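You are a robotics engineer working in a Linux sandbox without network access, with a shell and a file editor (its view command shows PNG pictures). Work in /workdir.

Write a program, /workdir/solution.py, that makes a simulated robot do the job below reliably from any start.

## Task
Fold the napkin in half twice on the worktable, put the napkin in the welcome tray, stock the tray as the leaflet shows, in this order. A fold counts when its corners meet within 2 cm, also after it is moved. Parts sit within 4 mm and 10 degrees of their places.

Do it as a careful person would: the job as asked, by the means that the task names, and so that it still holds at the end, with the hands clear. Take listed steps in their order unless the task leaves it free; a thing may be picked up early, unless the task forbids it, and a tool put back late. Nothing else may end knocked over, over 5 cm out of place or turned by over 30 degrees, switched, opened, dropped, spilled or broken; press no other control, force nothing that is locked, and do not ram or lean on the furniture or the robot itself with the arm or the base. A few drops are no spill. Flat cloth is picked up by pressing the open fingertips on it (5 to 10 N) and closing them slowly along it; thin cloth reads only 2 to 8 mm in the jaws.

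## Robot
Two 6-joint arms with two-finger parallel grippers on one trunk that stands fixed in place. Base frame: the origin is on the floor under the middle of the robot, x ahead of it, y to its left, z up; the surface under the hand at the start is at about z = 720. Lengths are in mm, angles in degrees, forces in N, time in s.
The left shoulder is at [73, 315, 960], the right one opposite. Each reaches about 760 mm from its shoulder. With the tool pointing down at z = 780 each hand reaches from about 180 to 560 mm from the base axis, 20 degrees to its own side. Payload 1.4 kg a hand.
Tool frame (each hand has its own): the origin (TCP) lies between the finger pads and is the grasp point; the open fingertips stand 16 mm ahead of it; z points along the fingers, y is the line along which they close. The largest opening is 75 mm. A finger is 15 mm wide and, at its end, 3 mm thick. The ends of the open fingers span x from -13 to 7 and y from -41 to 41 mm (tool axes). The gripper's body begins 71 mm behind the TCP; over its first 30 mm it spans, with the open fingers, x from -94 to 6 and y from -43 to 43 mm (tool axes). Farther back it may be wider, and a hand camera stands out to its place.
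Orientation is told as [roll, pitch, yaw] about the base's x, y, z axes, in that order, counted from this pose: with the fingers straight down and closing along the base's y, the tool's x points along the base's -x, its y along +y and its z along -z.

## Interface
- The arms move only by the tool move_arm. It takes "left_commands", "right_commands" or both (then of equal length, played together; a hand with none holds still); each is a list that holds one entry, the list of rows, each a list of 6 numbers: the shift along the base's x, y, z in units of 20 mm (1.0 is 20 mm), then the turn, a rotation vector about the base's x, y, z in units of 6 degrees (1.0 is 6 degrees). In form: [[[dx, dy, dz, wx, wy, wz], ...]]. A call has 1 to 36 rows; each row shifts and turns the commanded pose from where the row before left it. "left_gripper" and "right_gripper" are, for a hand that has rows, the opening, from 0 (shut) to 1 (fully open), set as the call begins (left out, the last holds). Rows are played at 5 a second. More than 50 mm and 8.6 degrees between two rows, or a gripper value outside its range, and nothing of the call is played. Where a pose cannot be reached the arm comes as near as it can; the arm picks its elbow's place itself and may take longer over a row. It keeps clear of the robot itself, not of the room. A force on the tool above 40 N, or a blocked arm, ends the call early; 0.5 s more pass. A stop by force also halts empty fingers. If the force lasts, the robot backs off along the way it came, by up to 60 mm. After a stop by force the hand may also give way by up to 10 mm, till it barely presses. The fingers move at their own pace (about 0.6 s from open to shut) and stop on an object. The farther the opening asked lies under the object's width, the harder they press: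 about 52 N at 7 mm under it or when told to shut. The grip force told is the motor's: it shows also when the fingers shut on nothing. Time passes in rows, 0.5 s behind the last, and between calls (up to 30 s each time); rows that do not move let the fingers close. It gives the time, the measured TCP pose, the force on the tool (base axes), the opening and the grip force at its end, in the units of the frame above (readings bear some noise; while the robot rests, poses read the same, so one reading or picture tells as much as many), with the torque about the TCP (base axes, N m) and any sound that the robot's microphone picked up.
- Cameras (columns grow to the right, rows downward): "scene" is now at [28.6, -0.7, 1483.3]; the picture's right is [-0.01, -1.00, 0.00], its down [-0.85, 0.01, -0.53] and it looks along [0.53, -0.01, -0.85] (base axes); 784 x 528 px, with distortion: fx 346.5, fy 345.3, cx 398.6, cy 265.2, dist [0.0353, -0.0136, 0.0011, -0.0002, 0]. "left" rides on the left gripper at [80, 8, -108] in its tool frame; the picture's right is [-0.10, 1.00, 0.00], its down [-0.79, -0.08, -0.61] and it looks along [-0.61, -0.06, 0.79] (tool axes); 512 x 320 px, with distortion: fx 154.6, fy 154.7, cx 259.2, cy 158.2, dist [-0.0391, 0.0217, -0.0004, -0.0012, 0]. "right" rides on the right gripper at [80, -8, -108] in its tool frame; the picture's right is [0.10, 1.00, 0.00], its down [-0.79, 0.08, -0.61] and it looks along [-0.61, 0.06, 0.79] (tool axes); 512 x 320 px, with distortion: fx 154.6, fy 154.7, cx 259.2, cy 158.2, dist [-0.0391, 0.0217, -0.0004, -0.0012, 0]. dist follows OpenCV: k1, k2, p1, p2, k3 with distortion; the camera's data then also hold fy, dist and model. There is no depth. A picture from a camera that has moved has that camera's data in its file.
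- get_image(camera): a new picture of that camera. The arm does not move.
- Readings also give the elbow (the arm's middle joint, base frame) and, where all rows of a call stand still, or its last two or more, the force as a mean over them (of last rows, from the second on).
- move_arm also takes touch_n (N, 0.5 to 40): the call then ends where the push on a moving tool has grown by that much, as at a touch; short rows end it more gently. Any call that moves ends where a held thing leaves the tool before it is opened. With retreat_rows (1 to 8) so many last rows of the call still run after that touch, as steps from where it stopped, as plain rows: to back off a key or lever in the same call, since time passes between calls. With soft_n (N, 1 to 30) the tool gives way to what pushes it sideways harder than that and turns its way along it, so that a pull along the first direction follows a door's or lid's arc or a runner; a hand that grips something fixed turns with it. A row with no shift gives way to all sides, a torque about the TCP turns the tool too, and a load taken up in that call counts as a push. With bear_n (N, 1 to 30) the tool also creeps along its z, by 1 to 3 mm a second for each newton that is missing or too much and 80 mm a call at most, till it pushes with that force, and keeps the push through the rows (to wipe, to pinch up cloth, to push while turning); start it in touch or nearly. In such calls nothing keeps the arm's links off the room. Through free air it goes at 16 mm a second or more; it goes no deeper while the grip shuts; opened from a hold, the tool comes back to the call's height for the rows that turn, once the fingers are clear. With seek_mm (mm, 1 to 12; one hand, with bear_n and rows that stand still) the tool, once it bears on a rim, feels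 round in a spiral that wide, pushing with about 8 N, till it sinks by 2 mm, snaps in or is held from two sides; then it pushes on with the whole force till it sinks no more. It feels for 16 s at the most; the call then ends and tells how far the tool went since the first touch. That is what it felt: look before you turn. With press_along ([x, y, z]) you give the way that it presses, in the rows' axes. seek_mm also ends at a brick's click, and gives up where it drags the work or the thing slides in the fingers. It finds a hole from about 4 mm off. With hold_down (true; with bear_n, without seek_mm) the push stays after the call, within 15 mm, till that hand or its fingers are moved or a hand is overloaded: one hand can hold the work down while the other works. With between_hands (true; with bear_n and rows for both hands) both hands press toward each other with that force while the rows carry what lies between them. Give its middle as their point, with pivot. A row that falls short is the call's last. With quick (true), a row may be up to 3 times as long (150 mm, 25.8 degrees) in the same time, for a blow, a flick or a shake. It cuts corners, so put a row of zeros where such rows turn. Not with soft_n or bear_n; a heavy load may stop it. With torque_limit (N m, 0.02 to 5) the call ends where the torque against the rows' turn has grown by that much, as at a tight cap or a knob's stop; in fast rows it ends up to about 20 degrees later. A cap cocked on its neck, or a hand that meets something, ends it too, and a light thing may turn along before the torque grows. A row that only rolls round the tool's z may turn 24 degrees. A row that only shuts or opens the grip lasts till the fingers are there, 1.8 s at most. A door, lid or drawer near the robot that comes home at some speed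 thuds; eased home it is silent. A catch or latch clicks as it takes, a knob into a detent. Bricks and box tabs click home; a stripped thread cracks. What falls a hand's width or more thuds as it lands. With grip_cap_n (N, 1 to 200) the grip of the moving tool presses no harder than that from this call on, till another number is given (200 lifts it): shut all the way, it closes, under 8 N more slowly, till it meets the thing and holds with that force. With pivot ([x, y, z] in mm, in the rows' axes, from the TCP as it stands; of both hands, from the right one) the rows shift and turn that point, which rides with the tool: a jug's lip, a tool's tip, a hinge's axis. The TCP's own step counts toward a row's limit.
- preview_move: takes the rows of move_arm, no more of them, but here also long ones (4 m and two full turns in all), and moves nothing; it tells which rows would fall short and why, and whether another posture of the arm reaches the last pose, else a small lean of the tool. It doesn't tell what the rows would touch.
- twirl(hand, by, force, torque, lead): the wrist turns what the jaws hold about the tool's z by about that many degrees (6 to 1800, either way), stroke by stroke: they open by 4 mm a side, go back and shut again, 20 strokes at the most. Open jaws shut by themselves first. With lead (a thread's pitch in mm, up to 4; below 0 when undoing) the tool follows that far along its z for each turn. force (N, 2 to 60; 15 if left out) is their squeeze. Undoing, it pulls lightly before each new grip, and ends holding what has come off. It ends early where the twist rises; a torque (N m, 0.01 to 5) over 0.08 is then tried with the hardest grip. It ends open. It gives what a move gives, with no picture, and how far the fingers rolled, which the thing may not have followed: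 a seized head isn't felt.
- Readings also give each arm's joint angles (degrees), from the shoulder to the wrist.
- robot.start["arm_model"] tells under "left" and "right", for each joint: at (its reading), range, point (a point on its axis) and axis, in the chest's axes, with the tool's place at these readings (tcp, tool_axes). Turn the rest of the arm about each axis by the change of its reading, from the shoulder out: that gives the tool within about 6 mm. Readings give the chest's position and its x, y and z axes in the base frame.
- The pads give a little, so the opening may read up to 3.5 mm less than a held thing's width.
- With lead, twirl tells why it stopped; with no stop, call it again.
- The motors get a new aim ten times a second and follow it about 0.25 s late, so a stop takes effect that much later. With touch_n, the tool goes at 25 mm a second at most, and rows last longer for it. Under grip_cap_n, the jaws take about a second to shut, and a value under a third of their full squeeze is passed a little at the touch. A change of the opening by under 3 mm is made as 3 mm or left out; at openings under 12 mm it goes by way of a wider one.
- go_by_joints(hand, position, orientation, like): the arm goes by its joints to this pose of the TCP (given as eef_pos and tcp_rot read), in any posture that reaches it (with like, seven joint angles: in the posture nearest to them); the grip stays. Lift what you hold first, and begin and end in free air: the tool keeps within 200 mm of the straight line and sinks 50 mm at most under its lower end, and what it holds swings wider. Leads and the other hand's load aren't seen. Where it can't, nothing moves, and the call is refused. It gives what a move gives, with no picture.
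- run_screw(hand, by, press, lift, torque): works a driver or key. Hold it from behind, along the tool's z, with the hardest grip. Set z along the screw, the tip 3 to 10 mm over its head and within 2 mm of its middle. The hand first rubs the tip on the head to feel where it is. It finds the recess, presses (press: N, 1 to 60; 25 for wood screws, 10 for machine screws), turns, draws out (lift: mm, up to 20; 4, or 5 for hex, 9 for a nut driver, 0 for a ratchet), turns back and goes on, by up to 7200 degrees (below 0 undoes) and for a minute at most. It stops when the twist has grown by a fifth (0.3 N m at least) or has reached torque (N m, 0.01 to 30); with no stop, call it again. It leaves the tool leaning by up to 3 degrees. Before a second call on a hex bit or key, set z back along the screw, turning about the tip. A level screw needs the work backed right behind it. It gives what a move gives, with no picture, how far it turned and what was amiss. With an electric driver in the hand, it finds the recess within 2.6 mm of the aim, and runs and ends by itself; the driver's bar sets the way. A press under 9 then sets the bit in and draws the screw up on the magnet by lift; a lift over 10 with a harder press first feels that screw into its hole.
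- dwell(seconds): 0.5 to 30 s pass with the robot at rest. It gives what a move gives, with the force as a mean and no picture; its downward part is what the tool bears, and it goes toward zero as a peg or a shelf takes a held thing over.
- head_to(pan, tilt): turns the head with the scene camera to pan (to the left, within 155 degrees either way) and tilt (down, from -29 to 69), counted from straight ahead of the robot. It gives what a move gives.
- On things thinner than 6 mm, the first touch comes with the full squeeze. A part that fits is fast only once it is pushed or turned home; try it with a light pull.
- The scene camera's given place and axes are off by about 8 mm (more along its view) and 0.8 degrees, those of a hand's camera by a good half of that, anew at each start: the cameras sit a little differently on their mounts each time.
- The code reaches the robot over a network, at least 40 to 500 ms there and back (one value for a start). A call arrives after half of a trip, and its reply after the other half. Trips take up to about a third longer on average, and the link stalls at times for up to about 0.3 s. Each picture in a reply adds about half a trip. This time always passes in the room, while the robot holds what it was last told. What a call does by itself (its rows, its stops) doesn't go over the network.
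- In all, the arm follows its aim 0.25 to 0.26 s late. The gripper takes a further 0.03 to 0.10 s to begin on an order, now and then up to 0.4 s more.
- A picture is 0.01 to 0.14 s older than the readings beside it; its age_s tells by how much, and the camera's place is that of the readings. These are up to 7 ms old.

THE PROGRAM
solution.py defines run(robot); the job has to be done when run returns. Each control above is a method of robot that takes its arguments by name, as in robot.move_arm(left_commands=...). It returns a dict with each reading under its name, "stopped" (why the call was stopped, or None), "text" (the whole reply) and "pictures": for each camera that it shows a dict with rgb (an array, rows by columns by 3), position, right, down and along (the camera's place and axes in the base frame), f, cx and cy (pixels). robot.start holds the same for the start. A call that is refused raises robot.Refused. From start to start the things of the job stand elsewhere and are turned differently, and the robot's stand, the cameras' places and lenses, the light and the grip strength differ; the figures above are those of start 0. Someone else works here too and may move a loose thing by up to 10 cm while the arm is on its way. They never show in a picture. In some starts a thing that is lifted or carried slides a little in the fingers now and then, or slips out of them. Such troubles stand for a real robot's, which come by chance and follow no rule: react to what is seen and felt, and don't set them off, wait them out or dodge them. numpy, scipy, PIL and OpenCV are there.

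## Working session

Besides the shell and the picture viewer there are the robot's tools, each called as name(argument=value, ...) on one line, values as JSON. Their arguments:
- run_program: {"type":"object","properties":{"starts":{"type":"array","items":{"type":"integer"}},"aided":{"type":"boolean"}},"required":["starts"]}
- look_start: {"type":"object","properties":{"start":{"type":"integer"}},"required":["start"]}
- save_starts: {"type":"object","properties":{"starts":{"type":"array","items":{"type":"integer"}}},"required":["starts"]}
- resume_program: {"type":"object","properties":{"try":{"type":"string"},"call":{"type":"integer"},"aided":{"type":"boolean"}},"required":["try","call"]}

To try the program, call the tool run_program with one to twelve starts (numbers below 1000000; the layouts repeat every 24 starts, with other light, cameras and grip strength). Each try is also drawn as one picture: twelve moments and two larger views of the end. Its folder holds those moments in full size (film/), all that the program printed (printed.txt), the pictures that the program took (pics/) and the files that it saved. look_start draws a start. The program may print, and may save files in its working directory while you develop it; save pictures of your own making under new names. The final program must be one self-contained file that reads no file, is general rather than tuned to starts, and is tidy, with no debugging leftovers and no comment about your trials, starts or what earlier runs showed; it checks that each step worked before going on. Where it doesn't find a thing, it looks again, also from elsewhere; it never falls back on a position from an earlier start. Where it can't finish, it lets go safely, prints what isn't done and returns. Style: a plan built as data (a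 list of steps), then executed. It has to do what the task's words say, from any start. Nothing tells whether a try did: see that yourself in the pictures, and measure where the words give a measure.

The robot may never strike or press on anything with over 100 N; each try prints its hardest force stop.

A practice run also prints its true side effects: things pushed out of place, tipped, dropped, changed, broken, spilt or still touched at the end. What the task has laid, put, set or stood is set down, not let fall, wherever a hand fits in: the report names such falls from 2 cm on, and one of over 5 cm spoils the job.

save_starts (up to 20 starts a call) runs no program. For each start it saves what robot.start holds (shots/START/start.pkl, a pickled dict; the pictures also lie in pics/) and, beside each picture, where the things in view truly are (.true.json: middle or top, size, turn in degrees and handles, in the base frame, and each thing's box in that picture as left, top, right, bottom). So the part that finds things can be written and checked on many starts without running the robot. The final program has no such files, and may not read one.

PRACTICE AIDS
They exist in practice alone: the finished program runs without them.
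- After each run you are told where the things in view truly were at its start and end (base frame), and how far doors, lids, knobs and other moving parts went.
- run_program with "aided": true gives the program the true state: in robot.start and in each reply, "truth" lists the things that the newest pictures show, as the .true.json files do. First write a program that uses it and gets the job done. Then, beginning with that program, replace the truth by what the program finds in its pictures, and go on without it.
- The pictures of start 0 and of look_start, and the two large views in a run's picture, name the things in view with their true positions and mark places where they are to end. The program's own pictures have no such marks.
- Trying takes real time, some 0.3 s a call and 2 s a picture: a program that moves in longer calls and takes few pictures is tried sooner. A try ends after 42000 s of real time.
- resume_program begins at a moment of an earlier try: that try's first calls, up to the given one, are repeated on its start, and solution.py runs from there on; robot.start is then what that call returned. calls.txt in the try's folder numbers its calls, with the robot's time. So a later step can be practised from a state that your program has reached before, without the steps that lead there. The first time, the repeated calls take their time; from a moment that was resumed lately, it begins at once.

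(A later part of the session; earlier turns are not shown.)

```bash
cd /workdir/dev
cat src/g_cloth.py | cut -c1-190
```

```text
# ---------------------------------------------------------------- seeing the napkin

NAPKIN = 291.5
CHECK = 27.3


@dataclass
class Bend:
    """A convex bend of an outline: its point, the ways along the outline from it, and its angle."""
    point: np.ndarray
    ahead: np.ndarray
    behind: np.ndarray
    angle: float
    index: int

    @property
    def inward(self):
        return heading(bearing(self.ahead) + self.angle / 2)

    @property
    def hold(self):
        """Where to pinch it, and the hand's yaw."""
        inset = np.clip(19 / np.tan(np.radians(self.angle / 2)), 15, 38)
        return self.point + inset * self.inward, bearing(self.inward)


@dataclass
class Cloth:
    """The napkin's outline on the table, counter-clockwise, a point every two millimetres.

    `weave` holds, for each point, four times the direction of the checks beside it as a complex number.
    """
    outline: np.ndarray
    weave: np.ndarray
    mask: np.ndarray
    points: np.ndarray = None
    redness: np.ndarray = None

    def phase(self, point, across):
        """How far a point lies beyond the middle of the nearest red stripe, counted along `across`."""
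        d = self.points - point
        weights = np.exp(-(d @ across / 20) ** 2 / 2 - (d @ np.cross(Z, across) / 25) ** 2 / 2)
        return -np.angle((weights * self.redness) @ np.exp(2j * np.pi * (d @ across) / CHECK)) * CHECK / (2 * np.pi)

    def on_border(self, points, across):
        """The points moved along `across` onto the nearest border between a red and a white stripe."""
        phases = np.array([self.phase(point, across) for point in points])
        border = np.sign(np.sin(2 * np.pi * phases / CHECK).sum()) * CHECK / 4
        return [point + wrap(border - phase, CHECK) * across for point, phase in zip(points, phases)]

    @property
    def area(self):
        return cv2.contourArea(self.outline[:, :2].astype(np.float32))

    @property
    def middle(self):
        m = cv2.moments(self.outline[:, :2].astype(np.float32))
        return np.array([m['m10'] / m['m00'], m['m01'] / m['m00'], TABLE_Z])

    def corners(self):
        """The corners of the four straight sides that fit the outline best: near right, far right, far left, near left."""
        box = cv2.boxPoints(cv2.minAreaRect(self.outline[:, :2].astype(np.float32))).astype(float)
        box = np.c_[box, np.full(4, TABLE_Z)]
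        box = box[np.argsort([bearing(p - box.mean(0)) for p in box])]
        sides, tangents = [], np.roll(self.outline, -2, axis=0) - np.roll(self.outline, 2, axis=0)
        for a, b in zip(box, np.roll(box, -1, axis=0)):
            u = unit(b - a)
            n = np.cross(Z, u)
            s, d = (self.outline - a) @ u, (self.outline - a) @ n
            near = (np.abs(s / norm(b - a) - 0.5) < 0.42) & (d < 0.4 * np.abs((box - a) @ n).max()) & (tangents @ u > 6.5)
            slope, offset = np.polyfit(s[near], d[near], 1) if near.sum() > 5 else (0, 0)
            sides.append((a + offset * n, u + slope * n))
        return np.array([p + u * np.linalg.lstsq(np.c_[u, -v], q - p, rcond=None)[0][0]
                         for (p, u), (q, v) in zip(sides[-1:] + sides[:-1], sides)])

    def sides(self):
        """The lengths of the right, far, left and near side."""
        corners = self.corners()
        return np.linalg.norm(np.roll(corners, -1, axis=0) - corners, axis=1)

    def bends(self):
        n = 14
        ahead, behind = (np.roll(self.outline, k, axis=0) - self.outline for k in (-n, n))
        angles = np.degrees(np.arctan2(np.cross(ahead, behind)[:, 2], (ahead * behind).sum(1))) % 360
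        bends = []
        for i in np.flatnonzero((angles == ndimage.minimum_filter1d(angles, 2 * n + 1, mode='wrap')) & (angles < 165)):
            sides = [self.outline.take(i + way * np.arange(4, 24), axis=0, mode='wrap') for way in (1, -1)]
            u, v = (unit(side[10:].mean(0) - side[:10].mean(0)) for side in sides)
            along = np.linalg.lstsq(np.c_[u, -v], sides[1].mean(0) - sides[0].mean(0), rcond=None)[0][0]
            tip = sides[0].mean(0) + along * u - self.outline[i]
            bends.append(Bend(self.outline[i] + unit(tip) * min(norm(tip), 6), u, v, (bearing(v) - bearing(u)) % 360, i))
        return [bend for bend in bends if bend.angle < 165]

    def alignment(self, indices, way):
        """How well the checks beside these points of the outline follow a direction, from -1 to 1."""
        return (self.weave.take(indices, mode='wrap') * np.exp(-4j * np.radians(bearing(way)))).real.mean()

    def squareness(self, bend):
        """How much a bend looks like one of the napkin's own corners, from 0 to 1."""
        steps = np.arange(4, 24)
        aligned = min(self.alignment(bend.index + steps, bend.ahead), self.alignment(bend.index - steps, bend.behind))
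        return np.clip(aligned / 0.6, 0, 1) * np.clip((35 - abs(bend.angle - 88)) / 20, 0, 1)

    def hems(self):
        """Stretches of the outline between two bends as (merit, start, end). Long, straight ones along the checks are best."""
        found = []
        for a, b in itertools.permutations(self.bends(), 2):
            chord = b.point - a.point
            part = np.arange(a.index, a.index + (b.index - a.index) % len(self.outline)) % len(self.outline)
            if 110 < norm(chord) < 1.25 * NAPKIN and 2 * len(part) < 1.5 * norm(chord):
                off = np.abs((self.outline[part] - a.point) @ np.cross(Z, unit(chord)))
                merit = norm(chord) * (0.3 + 0.7 * self.alignment(part, chord)) - 2.5 * off.mean()
                merit += sum(50 * self.squareness(bend) - 0.4 * max(bend.angle - 100, 0) for bend in (a, b))
                found.append((merit - 3 * max(norm(chord) - NAPKIN - 14, 0), a, b))
        return sorted(found, key=lambda hem: -hem[0])

    def far_sides(self):
        """For a heap: pairs of bends, far enough apart for two hands, as (merit, right, left). The farthest are best."""
        return [(2 * (a.point[0] + b.point[0]), a, b) for a, b in itertools.permutations(self.bends(), 2)
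                if b.point[1] - a.point[1] > 105]


def stripe_phase(view, hidden_by, point, across):
    """How far a point of flat cloth lies beyond the middle of the nearest red stripe in a hand's picture."""
    s, d = np.meshgrid(np.arange(-1.5 * CHECK, 1.5 * CHECK + 0.1, 0.5), np.arange(-14, 15.0))
    uv = view.project(point + s[..., None] * across + d[..., None] * np.cross(Z, across))
    L, shown = logs(sample(view.rgb, uv)), sample(hidden_by.astype(np.float32), uv) < 0.01
    waves = np.stack([np.ones_like(s), np.cos(2 * np.pi * s / CHECK), np.sin(2 * np.pi * s / CHECK)], -1)
    _, cos, sin = np.linalg.lstsq(waves[shown], (L[..., 0] - L[..., 1])[shown], rcond=None)[0]
    HOOK('stripes', math.hypot(cos, sin), sample(view.rgb, uv) * shown[..., None], view)
    if math.hypot(cos, sin) < 0.03:
        raise Trouble('the napkin is not where it was seen')
    return -math.atan2(sin, cos) * CHECK / (2 * np.pi)


def find_cloth(view, table, ignored, height):
    """The largest patch of red and white checks on the table, outside the `ignored` cells; None if there is none."""
    points = table.points + (height - TABLE_Z) * Z
    uv = view.project(points)
    L = logs(sample(view.rgb.astype(np.float32), uv))
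    red, yellow = blur(L[..., 0] - L[..., 1], 0.5), blur(L[..., 1] - L[..., 2], 0.6)
    wood = table.known & view.shows(uv)
    paler = np.median(yellow[wood]) - yellow
    pale = (paler > 0.165) & (L.max(-1) > 3.7) & view.shows(uv) & ~ignored
    checks = shrink(pale & (red > np.median(red[wood]) + 0.3), 1)
    count, labels, stats, _ = cv2.connectedComponentsWithStats(shrink(grow(pale & grow(checks, 15), 1), 2).astype(np.uint8))
    if count < 2 or stats[1:, 4].max() * CELL ** 2 < 6000:
        return None
    core = ndimage.binary_fill_holes(grow(labels == 1 + stats[1:, 4].argmax(), 2) & pale)
    around = grow(core, 12) & ~grow(core, 6) & ~pale & ~ignored
    white = shrink(core, 1) & (red < local_mean(red, shrink(core, 1), 6))
    level = local_mean(yellow, around, 8)
    share = (level - yellow) / np.maximum(level - local_mean(yellow, white, 6), 0.1)
    mask = ndimage.binary_fill_holes(shrink(core, 2) | grow(core, 5) & (share > 0.5) & ~ignored)
    mask = grow(shrink(mask, 1), 1)
    fine = cv2.resize(blur(mask, 0.8), None, fx=2, fy=2) > 0.5
    contour = max(cv2.findContours(fine.astype(np.uint8), cv2.RETR_EXTERNAL, cv2.CHAIN_APPROX_NONE)[0], key=len)[:, 0]
    line = table.low + (contour[:, ::-1] - 0.5) * CELL / 2
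    line = ndimage.gaussian_filter1d(line, 1.5, axis=0, mode='wrap')
    if cv2.contourArea(line.astype(np.float32), True) < 0:
        line = line[::-1]
    marks = np.r_[0, np.cumsum(np.linalg.norm(np.diff(line, axis=0), axis=1))]
    line = resampled(line, marks, np.arange(0, marks[-1], 2))
    cells = tuple(np.clip((line - table.low) / CELL, 0, np.array(mask.shape) - 1).astype(int).T)
    inner = shrink(mask, 1)
    pattern = (red - local_mean(red, inner, 5)) * inner
    ways, power = np.arange(0, 180, 15), []
    for way in ways:
        phase = points @ heading(way) * 2 * np.pi / CHECK
        power.append(blur(blur(pattern * np.cos(phase), 6) ** 2 + blur(pattern * np.sin(phase), 6) ** 2, 4)[cells])
    weave = np.exp(4j * np.radians(ways)) @ power / (np.sum(power, axis=0) + 1e-9)
    weave /= np.abs(weave) + 0.15
    return Cloth(np.c_[line, np.full(len(line), TABLE_Z)], weave, mask, table.points[inner], pattern[inner])
```

```bash
cd /workdir/dev; wc -l src/*.py; cat src/m_napkin.py
```

```text
   237 src/a_geometry.py
   163 src/b_table.py
   370 src/c_arms.py
    61 src/d_room.py
   292 src/e_models.py
   303 src/f_things.py
   173 src/g_cloth.py
   209 src/k_hands.py
   560 src/l_parts.py
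   765 src/m_napkin.py
    86 src/z_job.py
  3219 total
# ---------------------------------------------------------------- handling the napkin

HALF = NAPKIN / 2
DRAG_HEIGHT = 14.0
SWIVEL_PRESS = 10.0
TRAY_SHIFT = 36.0
MOST_HANDLINGS = 110


@dataclass
class Pinch:
    """Where the fingertips meet the cloth, and the hand's yaw, opening and lean there.

    An `exact` pinch lies on a border between two stripes, by which the hand's picture guides it.
    """
    point: np.ndarray
    yaw: float
    opening: float = 50.0
    lean: float = 0.0
    cost: float = 0.0
    press: float = 8.0
    squeeze: float = 60.0
    exact: bool = False
    slide: np.ndarray = None

    @property
    def pose(self):
        return by_nib(self.point, tool(self.yaw, self.lean))


@dataclass
class Lay:
    """A planned lift of the napkin through the stops of `rise`, and its way down through the points of `slope`.

    A stop gives, for each hand, the point of its nib and its orientation. `across` points from the right hand to the left.
    """
    pinches: dict
    rise: list
    across: np.ndarray
    widest: float
    slope: list
    rolls: tuple = (0,) * 12

    def stop(self, middle, span, roll=0.0):
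        return {arm: (middle + arm.side * span / 2 * self.across, turn(np.radians(roll) * Y) @ R) for arm, (_, R) in self.rise[-1].items()}

    def descent(self, span):
        return [self.stop(point, span, roll) for point, roll in zip(self.slope, self.rolls)]


class ClothWork(Worker):
    """Pinching, hanging and laying cloth."""

    grips = failures = ()
    handlings = 0

    def see_cloth(self):
        self.observe()
        self.lane = self.find_lane()
        self.kept_free = [patch_of_table(self.lane, X, 2 * NAPKIN, NAPKIN + 120)]
        return first([self.cloth], 'the napkin is not seen')

    def taken(self):
        """Points along the outlines of all that stands on the table."""
        return np.vstack([footprint(solid) for solid in self.things(self.tray) + [self.tray.hull]])

    def from_lane(self, part):
        return min(patch_of_table(self.lane - 10 * X, X, NAPKIN + 70, NAPKIN).distance(footprint(solid)).min() for solid in part.solids())

    def find_lane(self):
        """The middle of the place between the tray and the board on which the open napkin is worked."""
        outlines = [footprint(solid) for solid in (self.tray.hull, *self.board.solids())]

        def merit(middle):
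            tray, board = (patch_of_table(middle, X, NAPKIN + 40, NAPKIN).distance(outline).min() for outline in outlines)
            return min(tray - 8, board + 4, 40) - abs(middle[1]) / 8

        return max((np.array([max(self.table.low[0] + 168, 420), y, TABLE_Z]) for y in range(-220, 221, 4)), key=merit)

    def pinch_options(self, arm, wish, spread, leans):
        """Pinches like the wished one that an arm can make with both fingertips on the table, each with the arm's shape."""
        options, out = [], bearing(wish.point - arm.chain.base)
        for change, flip in itertools.product(range(-spread, spread + 1, 10), (0, 180)):
            yaw, last = out + wrap(wish.yaw + change + flip - out), None
            for lean in sorted(leans, key=abs) if abs(yaw - out) < (90 if spread > 20 else 130) else []:
                if spread > 20 and last is not None and lean < last + 15:
                    continue
                cost = (change / (5 + spread / 4)) ** 2 + (lean / 35) ** 2 + (lean / 36) ** 6 + (abs(yaw - out) / 100) ** 4
                pinch = replace(wish, yaw=yaw, lean=lean, cost=cost)
                if self.can_press(arm, pinch) and self.can_rise(arm, pinch.pose):
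                    last = lean
                    options.append((pinch, arm.shape(arm.joints(pinch.pose), wish.opening)))
        return options

    def can_press(self, arm, pinch):
        if pinch.slide is not None and not self.can_press(arm, replace(pinch, point=pinch.point + pinch.slide, slide=None)):
            return False
        q = arm.joints(pinch.pose, margin=9)
        if q is None or arm.joints(shifted(pinch.pose, -8 * Z), margin=7) is None:
            return False
        shape = arm.shape(q, pinch.opening)
        return clearance(shape, self.solids(self.board)) > 7 and clearance(shape, self.board.solids()) > 2

    def can_rise(self, arm, pose):
        try:
            return all(self.leaned(arm, nib_of(pose) + by * Z, pose[1], 7.0) for by in (70, 170))
        except Trouble:
            return False

    def choose_pinches(self, wishes, spread, leans=range(-25, 41, 5)):
        """The best pinches like the wished ones that the hands can make together."""
        if sum(arm.side * wish.point[1] for arm, wish in wishes.items()) < -40 and len(wishes) > 1:
            return None
        options = [self.pinch_options(arm, wish, spread, leans) for arm, wish in wishes.items()]
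        best, least = None, np.inf
        for choice in sorted(itertools.product(*options), key=lambda c: sum(pinch.cost for pinch, _ in c)):
            pinches, shapes = zip(*choice)
            cost = sum(pinch.cost for pinch in pinches)
            if cost > least:
                break
            gap = gap_between(*shapes) if len(shapes) > 1 else np.inf
            cost += 0.2 * max(ARM_GAP + 12 - gap, 0)
            if gap > ARM_GAP and cost < least:
                best, least = dict(zip(wishes, pinches)), cost
        return best

    def holding(self, stop, margins=(11.0,)):
        """Poses for a stop, leaned as reach and room need it."""
        for margin, gap, least in itertools.product(margins, (ARM_GAP + 10, ARM_GAP), (-30, 10, 20, 30, 40)):
            try:
                poses = {arm: self.leaned(arm, point, R, margin, least, margin, 4.0) for arm, (point, R) in stop.items()}
            except Trouble:
                continue
            if self.gap(poses, 5) > gap - 11 + margin:
                return poses
        raise Trouble('the hands cannot hold the napkin there')

    def clear_between(self, start, end):
        """Whether the arms have room on the straight way between two sets of poses."""
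        for t in (0.5, 0.25, 0.75):
            poses = {arm: blend(start[arm], end[arm], t) for arm in start}
            joints = {arm: arm.joints(pose, margin=5) for arm, pose in poses.items()}
            if any(q is None or self.room(arm, q, 4.0) < 5 for arm, q in joints.items()) or self.gap(poses, 5) < ARM_GAP - 6:
                return False
        return True

    def carry(self, stops, **options):
        poses = [self.holding(stop, (11.0, 7.0, 3.0)) for stop in stops]
        self.body.move({arm: [p[arm] for p in poses] for arm in stops[0]}, **options)

    def approach(self, pinches):
        """Brings open fingertips to just above the cloth. Returns the poses in which they will touch it."""
        self.travel({arm: self.raised(arm, pinch.pose, 70) for arm, pinch in pinches.items()},
                    {arm: pinch.opening for arm, pinch in pinches.items()})
        for arm in pinches:
            self.look(arm)
        poses = {arm: self.leaned(arm, pinch.point, pinch.pose[1], 6.0) for arm, pinch in pinches.items()}
        self.hover(poses)
        return poses

    def hover(self, poses, move=True):
        over = {arm: shifted(pose, 12 * Z) for arm, pose in poses.items()}
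        if move:
            self.body.move({arm: [pose] for arm, pose in over.items()}, pace=18)
        self.body.settle(over, within=1.2, rounds=3, degrees=1.0)

    def off_border(self, arm, pinch):
        """How far beyond the border of an exact pinch the middle of the fingertips is, along their closing line."""
        across, tips = heading(pinch.yaw + 90), arm.pose[0] + arm.pose[1] @ TIP_APEXES.mean(0)
        phase = stripe_phase(self.glance(arm), arm.own_pixels(), at_height(tips, min(tips[2], TABLE_Z + 2)), across)
        return wrap(phase - math.copysign(CHECK / 4, self.cloth.phase(pinch.point, across)), CHECK)

    def press(self, pinches):
        """Presses open fingertips on the cloth, anew where they miss an exact pinch. Returns their poses."""
        poses = self.approach(pinches)

        def correct(arm, hovered, miss):
            across = heading(pinches[arm].yaw + 90)
            poses[arm] = shifted(poses[arm], ((hovered - poses[arm][0]) @ across - miss) * across)

        for arm in [arm for arm, pinch in pinches.items() if pinch.exact]:
            miss = self.off_border(arm, pinches[arm])
            HOOK('miss', 'hover', arm, pinches[arm], miss)
            correct(arm, arm.pose[0], miss)
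            self.hover({arm: poses[arm]}, abs(miss) > 4)
        arms = list(pinches)
        for allowed in (1.2, 1.5, 1.8, 2.4, np.inf):
            hovered = {arm: arm.pose[0] for arm in arms}
            self.body.move({arm: [shifted(poses[arm], -2 * Z)] for arm in arms}, pace=8, rest=3, pressing=True,
                           push={arm: -pinches[arm].press * (Z + 0.6 * flat(poses[arm][1][:, 2])) for arm in arms})
            misses = {arm: self.off_border(arm, pinches[arm]) for arm in arms if pinches[arm].exact}
            for arm, miss in misses.items():
                HOOK('miss', 'press', arm, pinches[arm], miss)
            arms = [arm for arm, miss in misses.items() if abs(miss) > allowed]
            if not arms:
                break
            for arm in arms:
                correct(arm, hovered[arm], misses[arm])
            self.body.move({arm: [shifted(arm.pose, 12 * Z)] for arm in arms}, pace=8)
            self.hover({arm: poses[arm] for arm in arms})
        return poses

    def pinch(self, pinches, lift=25.0):
        """Presses open fingertips on the cloth, shuts them and lifts. A light press takes the upper layer, a firm one all."""
        poses, like = self.press(pinches), next(iter(pinches.values()))
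        HOOK('pressed', poses)
        for _ in range(2):
            if not self.body.grip({arm: 0 for arm in poses}, rows=int(4 + max(arm.opening for arm in poses) / 6), grip_cap_n=like.squeeze)['stopped']:
                break
        HOOK('shut')
        self.body.move({arm: [self.raised(arm, pose, lift)] for arm, pose in poses.items()}, pace=15)
        HOOK('lifted')
        self.check_held(poses)

    @staticmethod
    def holds_cloth(arm):
        return 0.3 < arm.opening < 24 and arm.squeeze > 1

    def check_held(self, arms):
        if not all(map(self.holds_cloth, arms)):
            raise Trouble('the napkin is not in the fingers')

    def let_go(self, arms, opening=30):
        if arms:
            self.grips = [nib_of(arm.pose) for arm in arms]
            self.body.grip({arm: max(opening, arm.opening) for arm in arms}, rows=3)
            self.lift_off(arms)

    def lift_off(self, arms):
        self.body.move({arm: [self.raised(arm, arm.pose, 35), self.raised(arm, shifted(arm.pose, 25 * arm.side * Y), 70)]
                        for arm in arms}, pace=20, rest=0)

    def stretch(self, lay):
        """Moves the hands apart till the cloth between them is taut. Returns how far apart they are."""
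        def span():
            return (nib_of(self.left.pose) - nib_of(self.right.pose)) @ lay.across

        top = np.mean([point for point, _ in lay.rise[-1].values()], axis=0)
        while span() < lay.widest - 6:
            before, step = span(), min(lay.widest / 8, lay.widest - span())
            self.carry([lay.stop(top, before + step)], pace=10, pressing=True)
            self.check_held(self.arms)
            if span() < before + 0.5 * step:
                break
        return span()

    def plan_lay(self, pinches, slope, across, widest=0.0, follow=None, rolls=(0,) * 12):
        """How to lift the napkin and draw it down a slope, with the hands abreast along `across`.

        The hands turn by the share `follow` of the cloth's turn; without it they turn as suits their reach.
        """
        middle = np.mean([pinch.point for pinch in pinches.values()], axis=0)
        top = at_height((middle + slope[0]) / 2, slope[0][2])
        line = sum(arm.side * (pinch.point - middle) for arm, pinch in pinches.items())
        spin = wrap(bearing(across) - bearing(line)) if widest else 0.0
        span = widest and np.clip(0.95 * norm(line), min(160, widest - 8), widest - 8)
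        for share in (follow,) if follow else (1.0, 0.6, 0.2):
            rise = [{} for _ in range(4)]
            for arm, pinch in pinches.items():
                yaw, lean = pinch.yaw + share * spin, pinch.lean
                if not follow:
                    yaw, lean = -arm.side * share * np.clip(-arm.side * (pinch.yaw + spin), -35, 110), 0
                for stop, t, up in zip(rise, (0.1, 0.4, 0.7, 1), (0.45, 0.75, 0.9, 1)):
                    aside = arm.side * (norm(line) + t * (span - norm(line))) / 2 * heading(bearing(line) + t * spin)
                    stop[arm] = (middle + (top - middle) * [t, t, up] + aside,
                                 tool(pinch.yaw + t * (yaw - pinch.yaw), pinch.lean + t * (lean - pinch.lean)))
            lay = Lay(pinches, rise, heading(bearing(line) + spin), widest, slope, rolls)
            try:
                for stop in [stop for apart in {span, widest} for stop in lay.descent(apart)[::-1] + [lay.stop(top, apart)]] + rise:
                    self.holding(stop)
                if all(self.clear_between(a, b) for a, b in itertools.pairwise(map(self.holding, lay.descent(span)))):
                    return lay
            except Trouble:
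                continue
        return None

    def lay(self, lay):
        """Takes hold of the napkin, hangs it and lays it down again."""
        HOOK('plan', lay.pinches)
        arms = list(lay.pinches)
        self.handlings += 1
        try:
            self.pinch(lay.pinches)
            self.carry(lay.rise, pace=28)
            self.check_held(arms)
            span = self.stretch(lay) - lay.widest / 80 if lay.widest else 0
            self.carry(lay.descent(span)[:1], pace=22, rest=3, loaded=True)
            self.check_held(arms)
            HOOK('hang')
            self.carry(lay.descent(span)[1:], pace=18, loaded=True)
            HOOK('down')
            self.failures = ()
        except Trouble:
            self.failures += (lay.pinches,)
            self.sink([arm for arm in arms if self.holds_cloth(arm)])
            raise
        finally:
            self.let_go([arm for arm in arms if arm.opening < 20 or nib_of(arm.pose)[2] < TABLE_Z + 40])

    def sink(self, arms):
        """Takes hands that still hold cloth down to the middle of the lane, if they can get there."""
        with contextlib.suppress(Trouble):
            if arms and max(nib_of(arm.pose)[2] for arm in arms) > TABLE_Z + 45:
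                middle = np.mean([nib_of(arm.pose) for arm in arms], axis=0)
                self.carry([{arm: (at_height(self.lane + nib_of(arm.pose) - middle, z), arm.pose[1]) for arm in arms}
< truncated lines 319-539 >
...m: 30}, rows=3)
            self.body.move({arm: [self.raised(arm, arm.pose, 50)]}, pace=12)

    def shift_tray(self):
        """Draws the tray a little way, where that is needed."""
        self.home, goal = self.tray, self.tray.centre + self.tray_shift()
        for _ in range(3):
            if norm(goal - self.tray.centre) > 15:
                with contextlib.suppress(Trouble):
                    self.draw_tray(goal)
                self.observe()

    def return_tray(self):
        """Draws the tray back, if it has gone far from where it stood."""
        for _ in range(6):
            self.observe()
            off, spin = self.tray.centre - self.home.centre, wrap(self.home.yaw - self.tray.yaw)
            if norm(off) + 70 * abs(math.radians(spin)) < 46 and abs(spin) < 20:
                return
            with contextlib.suppress(Trouble):
                self.draw_tray(self.home.centre + 10 * unit(off), np.clip(spin, -15, 15))
        raise Trouble('the tray does not get back to its place')

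    def in_order(self, cloth):
        """The napkin's corners, counter-clockwise, with the side that was last held between the second and the third."""
        corners = cloth.corners()
        k = np.linalg.norm((corners + np.roll(corners, -1, axis=0)) / 2 - np.mean(self.grips or corners[:1], axis=0), axis=1).argmin()
        return np.roll(corners, 1 - k, axis=0)

    def measures(self):
        """The lengths of the napkin's sides and the bluntness of its corners, in order."""
        corners = self.in_order(self.cloth)
        return (np.linalg.norm(np.roll(corners, -1, axis=0) - corners, axis=1),
                np.linalg.norm(corners[:, None] - self.cloth.outline, axis=-1).min(1))

    def lies_open(self):
        if len(self.grips) < 2 or self.cloth.area < (0.94 - self.leeway / 200) * NAPKIN ** 2:
            return False
        (a, b, c, d), (sides, blunt) = self.in_order(self.cloth), self.measures()
        return abs(unit(b - a + c - d)[0]) > 0.85 and np.abs(sides - NAPKIN).max() < 13 + self.leeway and max(blunt) < 10 + self.leeway

    def is_strip(self):
        """Whether the napkin is folded in half with its corners together: else one layer would stand out."""
        sides, blunt = self.measures()
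        return (np.abs(sides - [145, 288, 145, 291]) < np.add([9, 13, 9, 13], self.leeway)).all() and max(blunt[[0, 3]]) < 14 + self.leeway

    def is_packet(self):
        """Whether the napkin is folded twice with its corners together."""
        sides, blunt = self.measures()
        return (np.abs(sides - [151, 142, 151, 147]) < 8.5 + self.leeway).all() and blunt[self.open_corner] < 12 + self.leeway

    def lies_in_tray(self):
        inside = np.abs((self.cloth.outline - self.tray.bed) @ self.tray.axes)[:, :2] < BED_LONG / 2 + 3
        return inside.all() and (np.abs(self.cloth.sides() - 150) < 19 + self.leeway).all()

    def over_edge(self, end, hanging, dip):
        """The way for hanging cloth down in front of the table and then over the edge, which strokes it flat."""
        near = self.table.low[0]
        x = max(near - 55, 204)
        return [np.array([x, end[1], TABLE_Z + z]) for x, z in
                ((x, hanging + 45), (x, hanging - dip), (near + 25, 0.6 * (hanging - dip)), (end[0] - 40, 16), (end[0], 6))]

    def dips(self):
        """How far hanging cloth may be let down in front of the table."""
        return (60, -15) if self.table.low[0] > 245 else (-15,)

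    def abreast(self, wishes, leans):
        return self.choose_pinches(dict(zip(self.arms, sorted(wishes, key=lambda wish: -wish.point[1]))), 0, leans)

    def tracks(self, wide, long):
        """Middles of free tracks from the table's near edge: roomy ones near the robot's middle first."""
        x, found, taken = self.table.low[0] + long / 2 + 8, [], self.taken()
        for spare, y in itertools.product((60, 30, 10, -10, -25), sorted(range(-220, 221, 5), key=abs)):
            if all(abs(y - other) >= 15 for other in found) and patch_of_table(np.array([x, y, TABLE_Z]), X, long, wide + spare).distance(taken).min() > 0:
                found.append(y)
        return found

    def folds(self, pinches, wide, ahead):
        """Lays that take cloth by its middle line, so that its halves hang side by side."""
        for dip, y, far in itertools.product(self.dips(), self.tracks(wide, ahead), (ahead, 175)) if pinches else ():
            way = self.over_edge(np.array([self.table.low[0] + far, y, TABLE_Z]), HALF - 10, dip)
            widest = norm(pinches[self.left].point - pinches[self.right].point) + 10
            for rolls in ((0, 0, 0, 20, 20), (30, 35, 30, 20, 20)):
                yield self.plan_lay(pinches, way, Y, widest, 1.0, rolls)

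    def swivels(self, middle, closed):
        """Ways for both hands to turn the strip under their fingertips, so that one end points at the robot."""
        choices, taken = [], self.taken()
        for angle, way, x, y in itertools.product((60, 75, 90), (1, -1), range(165, 211, 15), range(-140, 141, 20)):
            place, spin = np.array([self.table.low[0] + x, y, TABLE_Z]), wrap(way * angle - bearing(closed))
            choices.append((norm(place - middle) + 3 * (90 - angle) + 0.5 * abs(spin) + 0.5 * abs(y) + x, place, spin, way))
        for spare, (_, place, spin, way) in itertools.product((12, -10, -30), sorted(choices, key=lambda choice: choice[0])):
            stops = [(middle + t * (place - middle), bearing(closed) + t * spin) for t in np.linspace(0, 1, 7)]
            stops[-1] = place, stops[-1][1] + 5 * np.sign(spin)
            if all(patch_of_table(point, heading(yaw), HALF + spare, NAPKIN + spare).distance(taken).min() > 0 for point, yaw in stops[:1:-1]):
                across = HALF / 2 * heading(bearing(closed) + spin)
                if self.abreast(self.across_strip(place + across, place - across), range(20, 46, 5)):
                    yield self.presses(stops)

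    def presses(self, stops):
        """The hands' ways for moving the strip through stops of its middle and its heading."""
        def ways(arm):
            points = [point + arm.side * (95 + 0.5 * k) * heading(yaw + 90) for k, (point, yaw) in enumerate(stops)]
            start = bearing(points[3] - arm.chain.base) - stops[3][1]
            for change, lean in itertools.product((0, -20 * arm.side), (0, 10, 20, 30, 40)):
                way = [Pinch(point, start + change + yaw, 20, lean) for point, (_, yaw) in zip(points, stops)]
                if all(self.can_press(arm, pinch) for pinch in way[::-1]):
                    yield way, [arm.shape(arm.joints(pinch.pose), 20) for pinch in way]

        for choice in sorted(itertools.product(*map(ways, self.arms)), key=lambda choice: sum(way[0].lean for way, _ in choice)):
            both, shapes = zip(*choice)
            if min(map(gap_between, *shapes)) > ARM_GAP:
                return dict(zip(self.arms, both))
        return None

    def swivel(self):
        cloth, (a, b, c, d) = self.cloth, self.in_order(self.cloth)
        ways = self.planned(functools.partial(self.swivels, cloth.middle, np.cross(unit(c - b + d - a), Z)), 'there is no room to turn the napkin')
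        self.handlings += 1
        HOOK('plan', {arm: way[0] for arm, way in ways.items()})
        poses = self.approach({arm: way[0] for arm, way in ways.items()})
        self.body.move({arm: [pose] for arm, pose in poses.items()}, pace=8, rest=3, push=dict.fromkeys(ways, -SWIVEL_PRESS * Z), pressing=True)
        self.body.move({arm: [pinch.pose for pinch in way[1:]] for arm, way in ways.items()}, pace=14, bear=-SWIVEL_PRESS * Z)
        self.let_go(self.arms, 20)
        way = ways[self.left]
        self.grips = [np.mean(self.grips, axis=0) + turn(np.radians(way[-1].yaw - way[0].yaw) * Z) @ ((b + c) / 2 - cloth.middle)]

    def fold_once(self):
        a, b, c, d = self.in_order(self.cloth)
        ends = self.cloth.on_border([a + HALF * unit(b - a), d + HALF * unit(c - d)], unit(b - a + c - d))
        HOOK('ends', ends)
        along = unit(ends[1] - ends[0])
        wishes = [Pinch(end + 17 * way, bearing(along), 44, exact=True) for end, way in zip(ends, (along, -along))]
        self.lay(self.planned(lambda: (lay for least in (10, 20, -25) for lay in self.folds(self.abreast(wishes, range(least, 41, 5)), NAPKIN, 235)),
                              'there is no room to fold the napkin'))
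        self.layers = 2

    @staticmethod
    def across_strip(closed, free):
        """Pinches that raise both layers of the strip between a point of its closed edge and one of its hems."""
        across = unit(free - closed)
        return [Pinch(closed + 14 * across, bearing(across), 44, press=10, exact=True),
                Pinch(free - 16 * across, bearing(across), 72, press=20, exact=True)]

    def fold_again(self):
        a, b, c, d = self.in_order(self.cloth)
        closed, free = self.cloth.on_border([(b + c) / 2, (a + d) / 2], unit(c - b + d - a))
        HOOK('note', ('snap', [round(norm(p - q), 1) for p, q in zip((closed, free), [(b + c) / 2, (a + d) / 2])]))
        self.lay(self.planned(lambda: self.folds(self.abreast(self.across_strip(closed, free), range(20, 46, 5)), HALF, 210),
                              'there is no room to fold the napkin again'))
        self.layers, self.open_corner = 4, 3 if free[1] > closed[1] else 0

    def inside_corners(self, cloth, by):
        """The point that lies so far inside the stack of the four corners."""
        corner = self.in_order(cloth)[self.open_corner]
        return corner + by * unit(cloth.middle - corner)

    def pat(self):
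        """Presses the stack of corners flat."""
        point = self.inside_corners(self.cloth, 12)
        pinches = first((self.choose_pinches({arm: Pinch(point, 0, 8)}, 80) for arm in sorted(self.arms, key=lambda arm: -arm.side * point[1])),
                        'no hand reaches the corners')
        HOOK('plan', pinches)
        for arm, pose in self.approach({arm: replace(pinch, point=point + 15 * Z) for arm, pinch in pinches.items()}).items():
            self.body.move({arm: [shifted(pose, -12 * Z)]}, pace=6, rest=3, push={arm: -10 * Z}, pressing=True)
            self.body.call('dwell', seconds=2)
            self.body.move({arm: [self.raised(arm, pose, 45)]}, pace=12)

    def unfold_strip(self, cloth):
        """Takes the upper layer by its hem and draws the napkin out again."""
        a, b, c, d = self.in_order(cloth)
        inward = unit(b - a + c - d)
        for ends in sorted([(a, d), (d, a)], key=lambda ends: -ends[0][1]):
            along = unit(ends[1] - ends[0])
            yield from self.drawn_out({arm: Pinch(end + 24 * way + 28 * inward, bearing(along), 36)
                                       for arm, end, way in zip(self.arms, ends, (along, -along))}, -np.sign(np.cross(along, inward)[2]), 20)

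    def unfold_packet(self, cloth):
        """Takes the upper layer near its corners and hangs the napkin from there."""
        corners = self.in_order(cloth)
        stack, closed = corners[self.open_corner], corners[3 - self.open_corner]
        along = unit(closed - stack)
        inward = unit(corners[1] - corners[0] + corners[2] - corners[3])
        wishes = [Pinch(stack + 22 * along + 32 * inward, bearing(along), 36), Pinch(closed - 12 * along + 32 * inward, bearing(along), 44)]
        if self.tray.hull.distance(cloth.middle) > 60:
            yield from self.drawn_out(dict(zip(self.arms, sorted(wishes, key=lambda wish: -wish.point[1]))), 1, 20)
        for by, arm in itertools.product((46, 60, 75, 100), sorted(self.arms, key=lambda arm: -arm.side * cloth.middle[1])):
            point = self.inside_corners(cloth, by)
            yield from self.drawn_aslant(arm, Pinch(at_height(point, min(self.tray.floor(point), BED_Z) + 3), 0, 34))

    def drag_way(self, pinch, middle, tray, way):
        """The stops that draw the folded napkin over the rim, so that it enters the tray along `way`."""
        start, end = pinch.point, tray.bed + 52 * way
        knee = tray.bed - min(190, 0.6 * norm(flat(tray.bed - start))) * way
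        t = np.linspace(0, 1, 60)[:, None]
        curve = (1 - t) ** 3 * start + 3 * t * (1 - t) * knee + t ** 3 * end
        marks = np.r_[0, np.cumsum(np.linalg.norm(np.diff(curve, axis=0), axis=1))]
        stops, behind, yaw = [], middle, pinch.yaw
        for last, point in itertools.pairwise(resampled(curve, marks, np.linspace(0, marks[-1], int(marks[-1] / 30) + 2))):
            yaw += wrap(bearing(point - behind) - bearing(last - behind))
            behind = point - unit(flat(point - behind)) * 1.3 * norm(start - middle)
            stops.append((at_height(point, np.interp(tray.hull.distance(at_height(point, TABLE_Z)), [25, 90], [RIM_Z + 14, TABLE_Z + DRAG_HEIGHT])), yaw))
        return stops + [(at_height(end + 6 * way, BED_Z + 8), yaw)]

    def put_in_tray(self):
        """Takes the folded napkin by the middle of its last fold and draws it into the tray."""
        arm, cloth, tray, (a, b, c, d) = self.right, self.cloth, self.tray, self.in_order(self.cloth)
        along = unit(c - b)
        inward = np.cross(Z, along)
        wish = Pinch((b + c) / 2 + 8 * inward, bearing(along), 48, press=12, squeeze=8)
        choices = []
        for (pinch, _), k in itertools.product(self.pinch_options(arm, wish, 10, range(0, 41, 5)), range(4)):
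            way = heading(tray.yaw + 90 * k)
            veer = abs(wrap(bearing(way) - bearing(tray.bed - pinch.point)))
            if veer < 75:
                choices.append((pinch.cost + (veer / 40) ** 2 + (wrap(bearing(way) - bearing(-inward)) / 70) ** 2, pinch, way))
        for _, pinch, way in sorted(choices, key=lambda choice: choice[0]):
            stops = self.drag_way(pinch, cloth.middle, tray, way)
            for follow, roll in itertools.product((1.0, 0.7), (20, 0)):
                plan = [{arm: (point, turn(np.radians(roll) * max(0, (i + 4 - len(stops)) / 3) * np.cross(Z, way))
                               @ tool(pinch.yaw + follow * (yaw - pinch.yaw), pinch.lean * max(1 - i / 4, 0)))}
                        for i, (point, yaw) in enumerate(stops)]
                try:
                    for stop in plan:
                        self.holding(stop, (7.0,))
                except Trouble:
                    continue
                HOOK('plan', {arm: pinch})
                HOOK('note', ('drag', round(bearing(way)), follow, roll, round(stops[-1][1] - pinch.yaw)))
                try:
                    self.pinch({arm: pinch}, DRAG_HEIGHT)
                    self.carry(plan[:len(plan) // 3], pace=14, loaded=True)
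                    HOOK('hang')
                    self.carry(plan[len(plan) // 3:], pace=14, loaded=True)
                    HOOK('down')
                finally:
                    self.let_go([arm], 26)
                return
        raise Trouble('the tray is out of reach')
```

```bash
cd /workdir/dev; cat src/z_job.py; cat build.py; cat f2.py; cat variants.txt | tail -20
```

```text
# ---------------------------------------------------------------- the job


@dataclass
class Step:
    """A step of the job. `shape` tells whether the napkin looks as it should after it; if not, the napkin is begun anew."""
    text: str
    work: callable
    arguments: tuple = ()
    shape: callable = None


class Job(NapkinWork):
    """Carries out a plan."""

    def napkin_step(self, step, before):
        """Tells whether a step on the napkin worked. It is tried again while the napkin keeps the shape from the step before."""
        for _ in range(3):
            grips = self.grips
            try:
                step.work(self)
            except Trouble as trouble:
                HOOK('trouble', trouble)
                self.grips = grips
                self.handlings += 1
                self.see_cloth()
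                if before.shape and before.shape(self):
                    continue
                return False
            self.see_cloth()
            HOOK('did', step, step.shape(self))
            return step.shape(self)
        return False

    def carry_out(self, plan):
        """Does the steps in their order. `done` counts those that hold."""
        self.done = 0
        while self.done < len(plan):
            step = plan[self.done]
            if step.shape is None:
                step.work(self, *step.arguments)
            elif not self.napkin_step(step, plan[self.done - 1]):
                self.done = next(k for k, other in enumerate(plan) if other.shape)
                if self.handlings >= MOST_HANDLINGS:
                    raise Trouble('the corners of the napkin do not come together')
                continue
            self.done += 1

    def withdraw(self):
        """Lets go of what the hands hold, tidies up and takes the hands away."""
        for action in (*(functools.partial(self.rid_of, arm) for arm in self.arms), self.return_tray, self.park):
                action()


# The leaflet's steps, with the pocket of each part.
LEAFLET = {'the flask': [(FLASK, 0)],
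           'the jars': [(CRANBERRY, 1), (APRICOT, 2), (HONEY, 3)],
           'the heart and the bell': [(HEART, 6), (BELL, 5)],
           'the cups': [(CUP, 4), (CUP, 7)]}
PLAN = [Step('find the things on the table', Job.survey, [kind for items in LEAFLET.values() for kind, _ in items]),
        Step('make room beside the tray', Job.shift_tray),
        Step('spread the napkin', Job.spread, shape=Job.lies_open),
        Step('fold the napkin in half', Job.fold_once, shape=Job.is_strip),
        Step('turn the napkin', Job.swivel, shape=Job.is_strip),
        Step('fold the napkin in half again', Job.fold_again, shape=Job.is_packet),
        Step('flatten the corners of the napkin', Job.pat, shape=Job.is_packet),
        Step('put the napkin in the tray', Job.put_in_tray, shape=Job.lies_in_tray),
        *(Step(f'set {name} in the tray', Job.stock_all, items) for name, items in LEAFLET.items()),
        Step('check the parts in the tray', Job.check_stock),
        Step('leave the tray where it stood', Job.return_tray)]


def run(robot):
    job = Job(robot)
    try:
        job.carry_out(PLAN)
    except Exception as trouble:
        HOOK('trouble', trouble)
        job.withdraw()
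        print(f'Stopped: {trouble}. Not done:', '; '.join(step.text for step in PLAN[job.done:]))
    else:
        print('The napkin is folded twice and lies in the stocked tray.')


HOOK=lambda *a: None
import glob,sys
src='\n\n'.join(open(f).read() for f in sorted(glob.glob('/workdir/dev/src/*.py')))
open('/workdir/dev/sol.py','w').write(src)
if 'final' in sys.argv: open('/workdir/solution.py','w').write(src)
from hl import *
def order(w):
    C=OC(); s=np.sign(C[:,1].mean()-truth('napkin')['centre'][1]); return s
def fold2(w,o,shift=0,cshift=0,press=20,opening=72,inset=16,roll=0,fx=0,squeeze=60,copen=44,cpress=10,seq=0,steps=(),slow=0,relieve=None,then=None):
    keep(w.overview(),'scene'); C0=OC(); s=order(w); hem=w.left if s>0 else w.right
    def across_strip(closed,free):
        across=unit(free-closed)
        return [Pinch(closed+14*across,bearing(across),copen,press=cpress,exact=True,squeeze=squeeze),Pinch(free-inset*across,bearing(across),opening,press=press,exact=True,squeeze=squeeze)]
    w.across_strip=across_strip
    ob=w.off_border
    w.off_border=lambda arm,p: ob(arm,p)-(shift if arm is hem else cshift)*np.sign(heading(p.yaw+90)[0])
    mv=w.body.move
    def move(ways,**k):
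        if k.get('push') and hem in ways and w.layers==2:
            k['push']=dict(k['push']); k['push'][hem]=k['push'][hem]+fx*X
            p=ways[hem][-1]; ways=dict(ways); ways[hem]=[by_nib(nib_of(p),turn(np.radians(-roll)*Y)@p[1])]
        return mv(ways,**k)
    w.body.move=move
    other=nap_hooks(w); gr=w.body.grip
    def note(tag):
        w.body.picture(hem.name if 0 else 'scene'); C=OC(); log('RES',tag,(C-C0)[o,0].astype(int),(s*(C-C0)[o,1]).astype(int),hem.opening,w.other(hem).opening,'hand',(nib_of(hem.pose)-STATE['p0']).round())
    def grip(op,**k):
        if len(op)==2 and max(op.values())==0 and w.layers==2:
            if seq: a=w.other(hem) if seq>0 else hem; gr({a:0},rows=int(2+a.opening/8),grip_cap_n=60); note('first'); keep(w.glance(hem),'hstage',stage='first')
            for st in steps: gr({a:op[a] if seq and a is not hem else a.opening-st for a in op},rows=1,grip_cap_n=60)
            if steps: note('steps')
            if relieve:
                gr({**op,hem:relieve[0]},rows=14 if slow else 7,grip_cap_n=slow or 60); note('part'); keep(w.glance(hem),'hstage',stage='part')
                mv({hem:[shifted(STATE['poses'][hem],relieve[1]*Z)]},pace=4,rest=2); note('eased'); keep(w.glance(hem),'hstage',stage='eased')
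            elif slow: gr(op,rows=12,grip_cap_n=slow); note('slow')
        return gr(op,**k)
    w.body.grip=grip
    class Done(BaseException): pass
    def hook(tag,*a):
        other(tag,*a)
        if tag in('pressed','shut','lifted','hang') and w.layers==2:
            keep(w.body.picture('scene').placed(w.head.p,w.head.R),'stage',stage=tag); C=OC()
            if tag=='pressed': STATE['p0']=nib_of(hem.pose); STATE['poses']=a[0]
            if tag=='hang': log('RES hang',(C[o,2]-nib_of(hem.pose)[2]).astype(int),hem.opening)
            else: log('RES',tag,(C-C0)[o,0].astype(int),(s*(C-C0)[o,1]).astype(int),hem.opening,w.other(hem).opening,'hand',(nib_of(hem.pose)-STATE['p0']).round(),'roll',round(np.degrees(hem.pose[1][2,1])*s,1))
            if tag in('shut','lifted'): keep(w.glance(hem),'hstage',stage=tag)
    part_hooks(w,hook)
    Job.fold_again(w); w.body.picture('scene'); C=OC()
    log('RES end',max(gaps()),(C[o,0]-C[:,0].mean()).astype(int),(s*(C[o,1]-C[:,1].mean())).astype(int),(C[o,2]-720).astype(int))
    if then: w.see_cloth(); globals()[then](w)
STATES={960:(171,[0,3,2,1]),962:(182,[2,1,0,3]),967:(197,[0,3,2,1]),976:(187,[3,0,1,2]),974:(271,[0,3,2,1]),980:(184,[3,0,1,2]),972:(178,[1,0,3,2]),969:(189,[3,0,1,2])}
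@guarded
def run(robot):
    st,k=variant(); n,o=STATES[st]
    w=restored(Job,robot,f'/workdir/runs/095_start{st}/fold2_{n}.pkl')
    fold2(w,o,**k)
```

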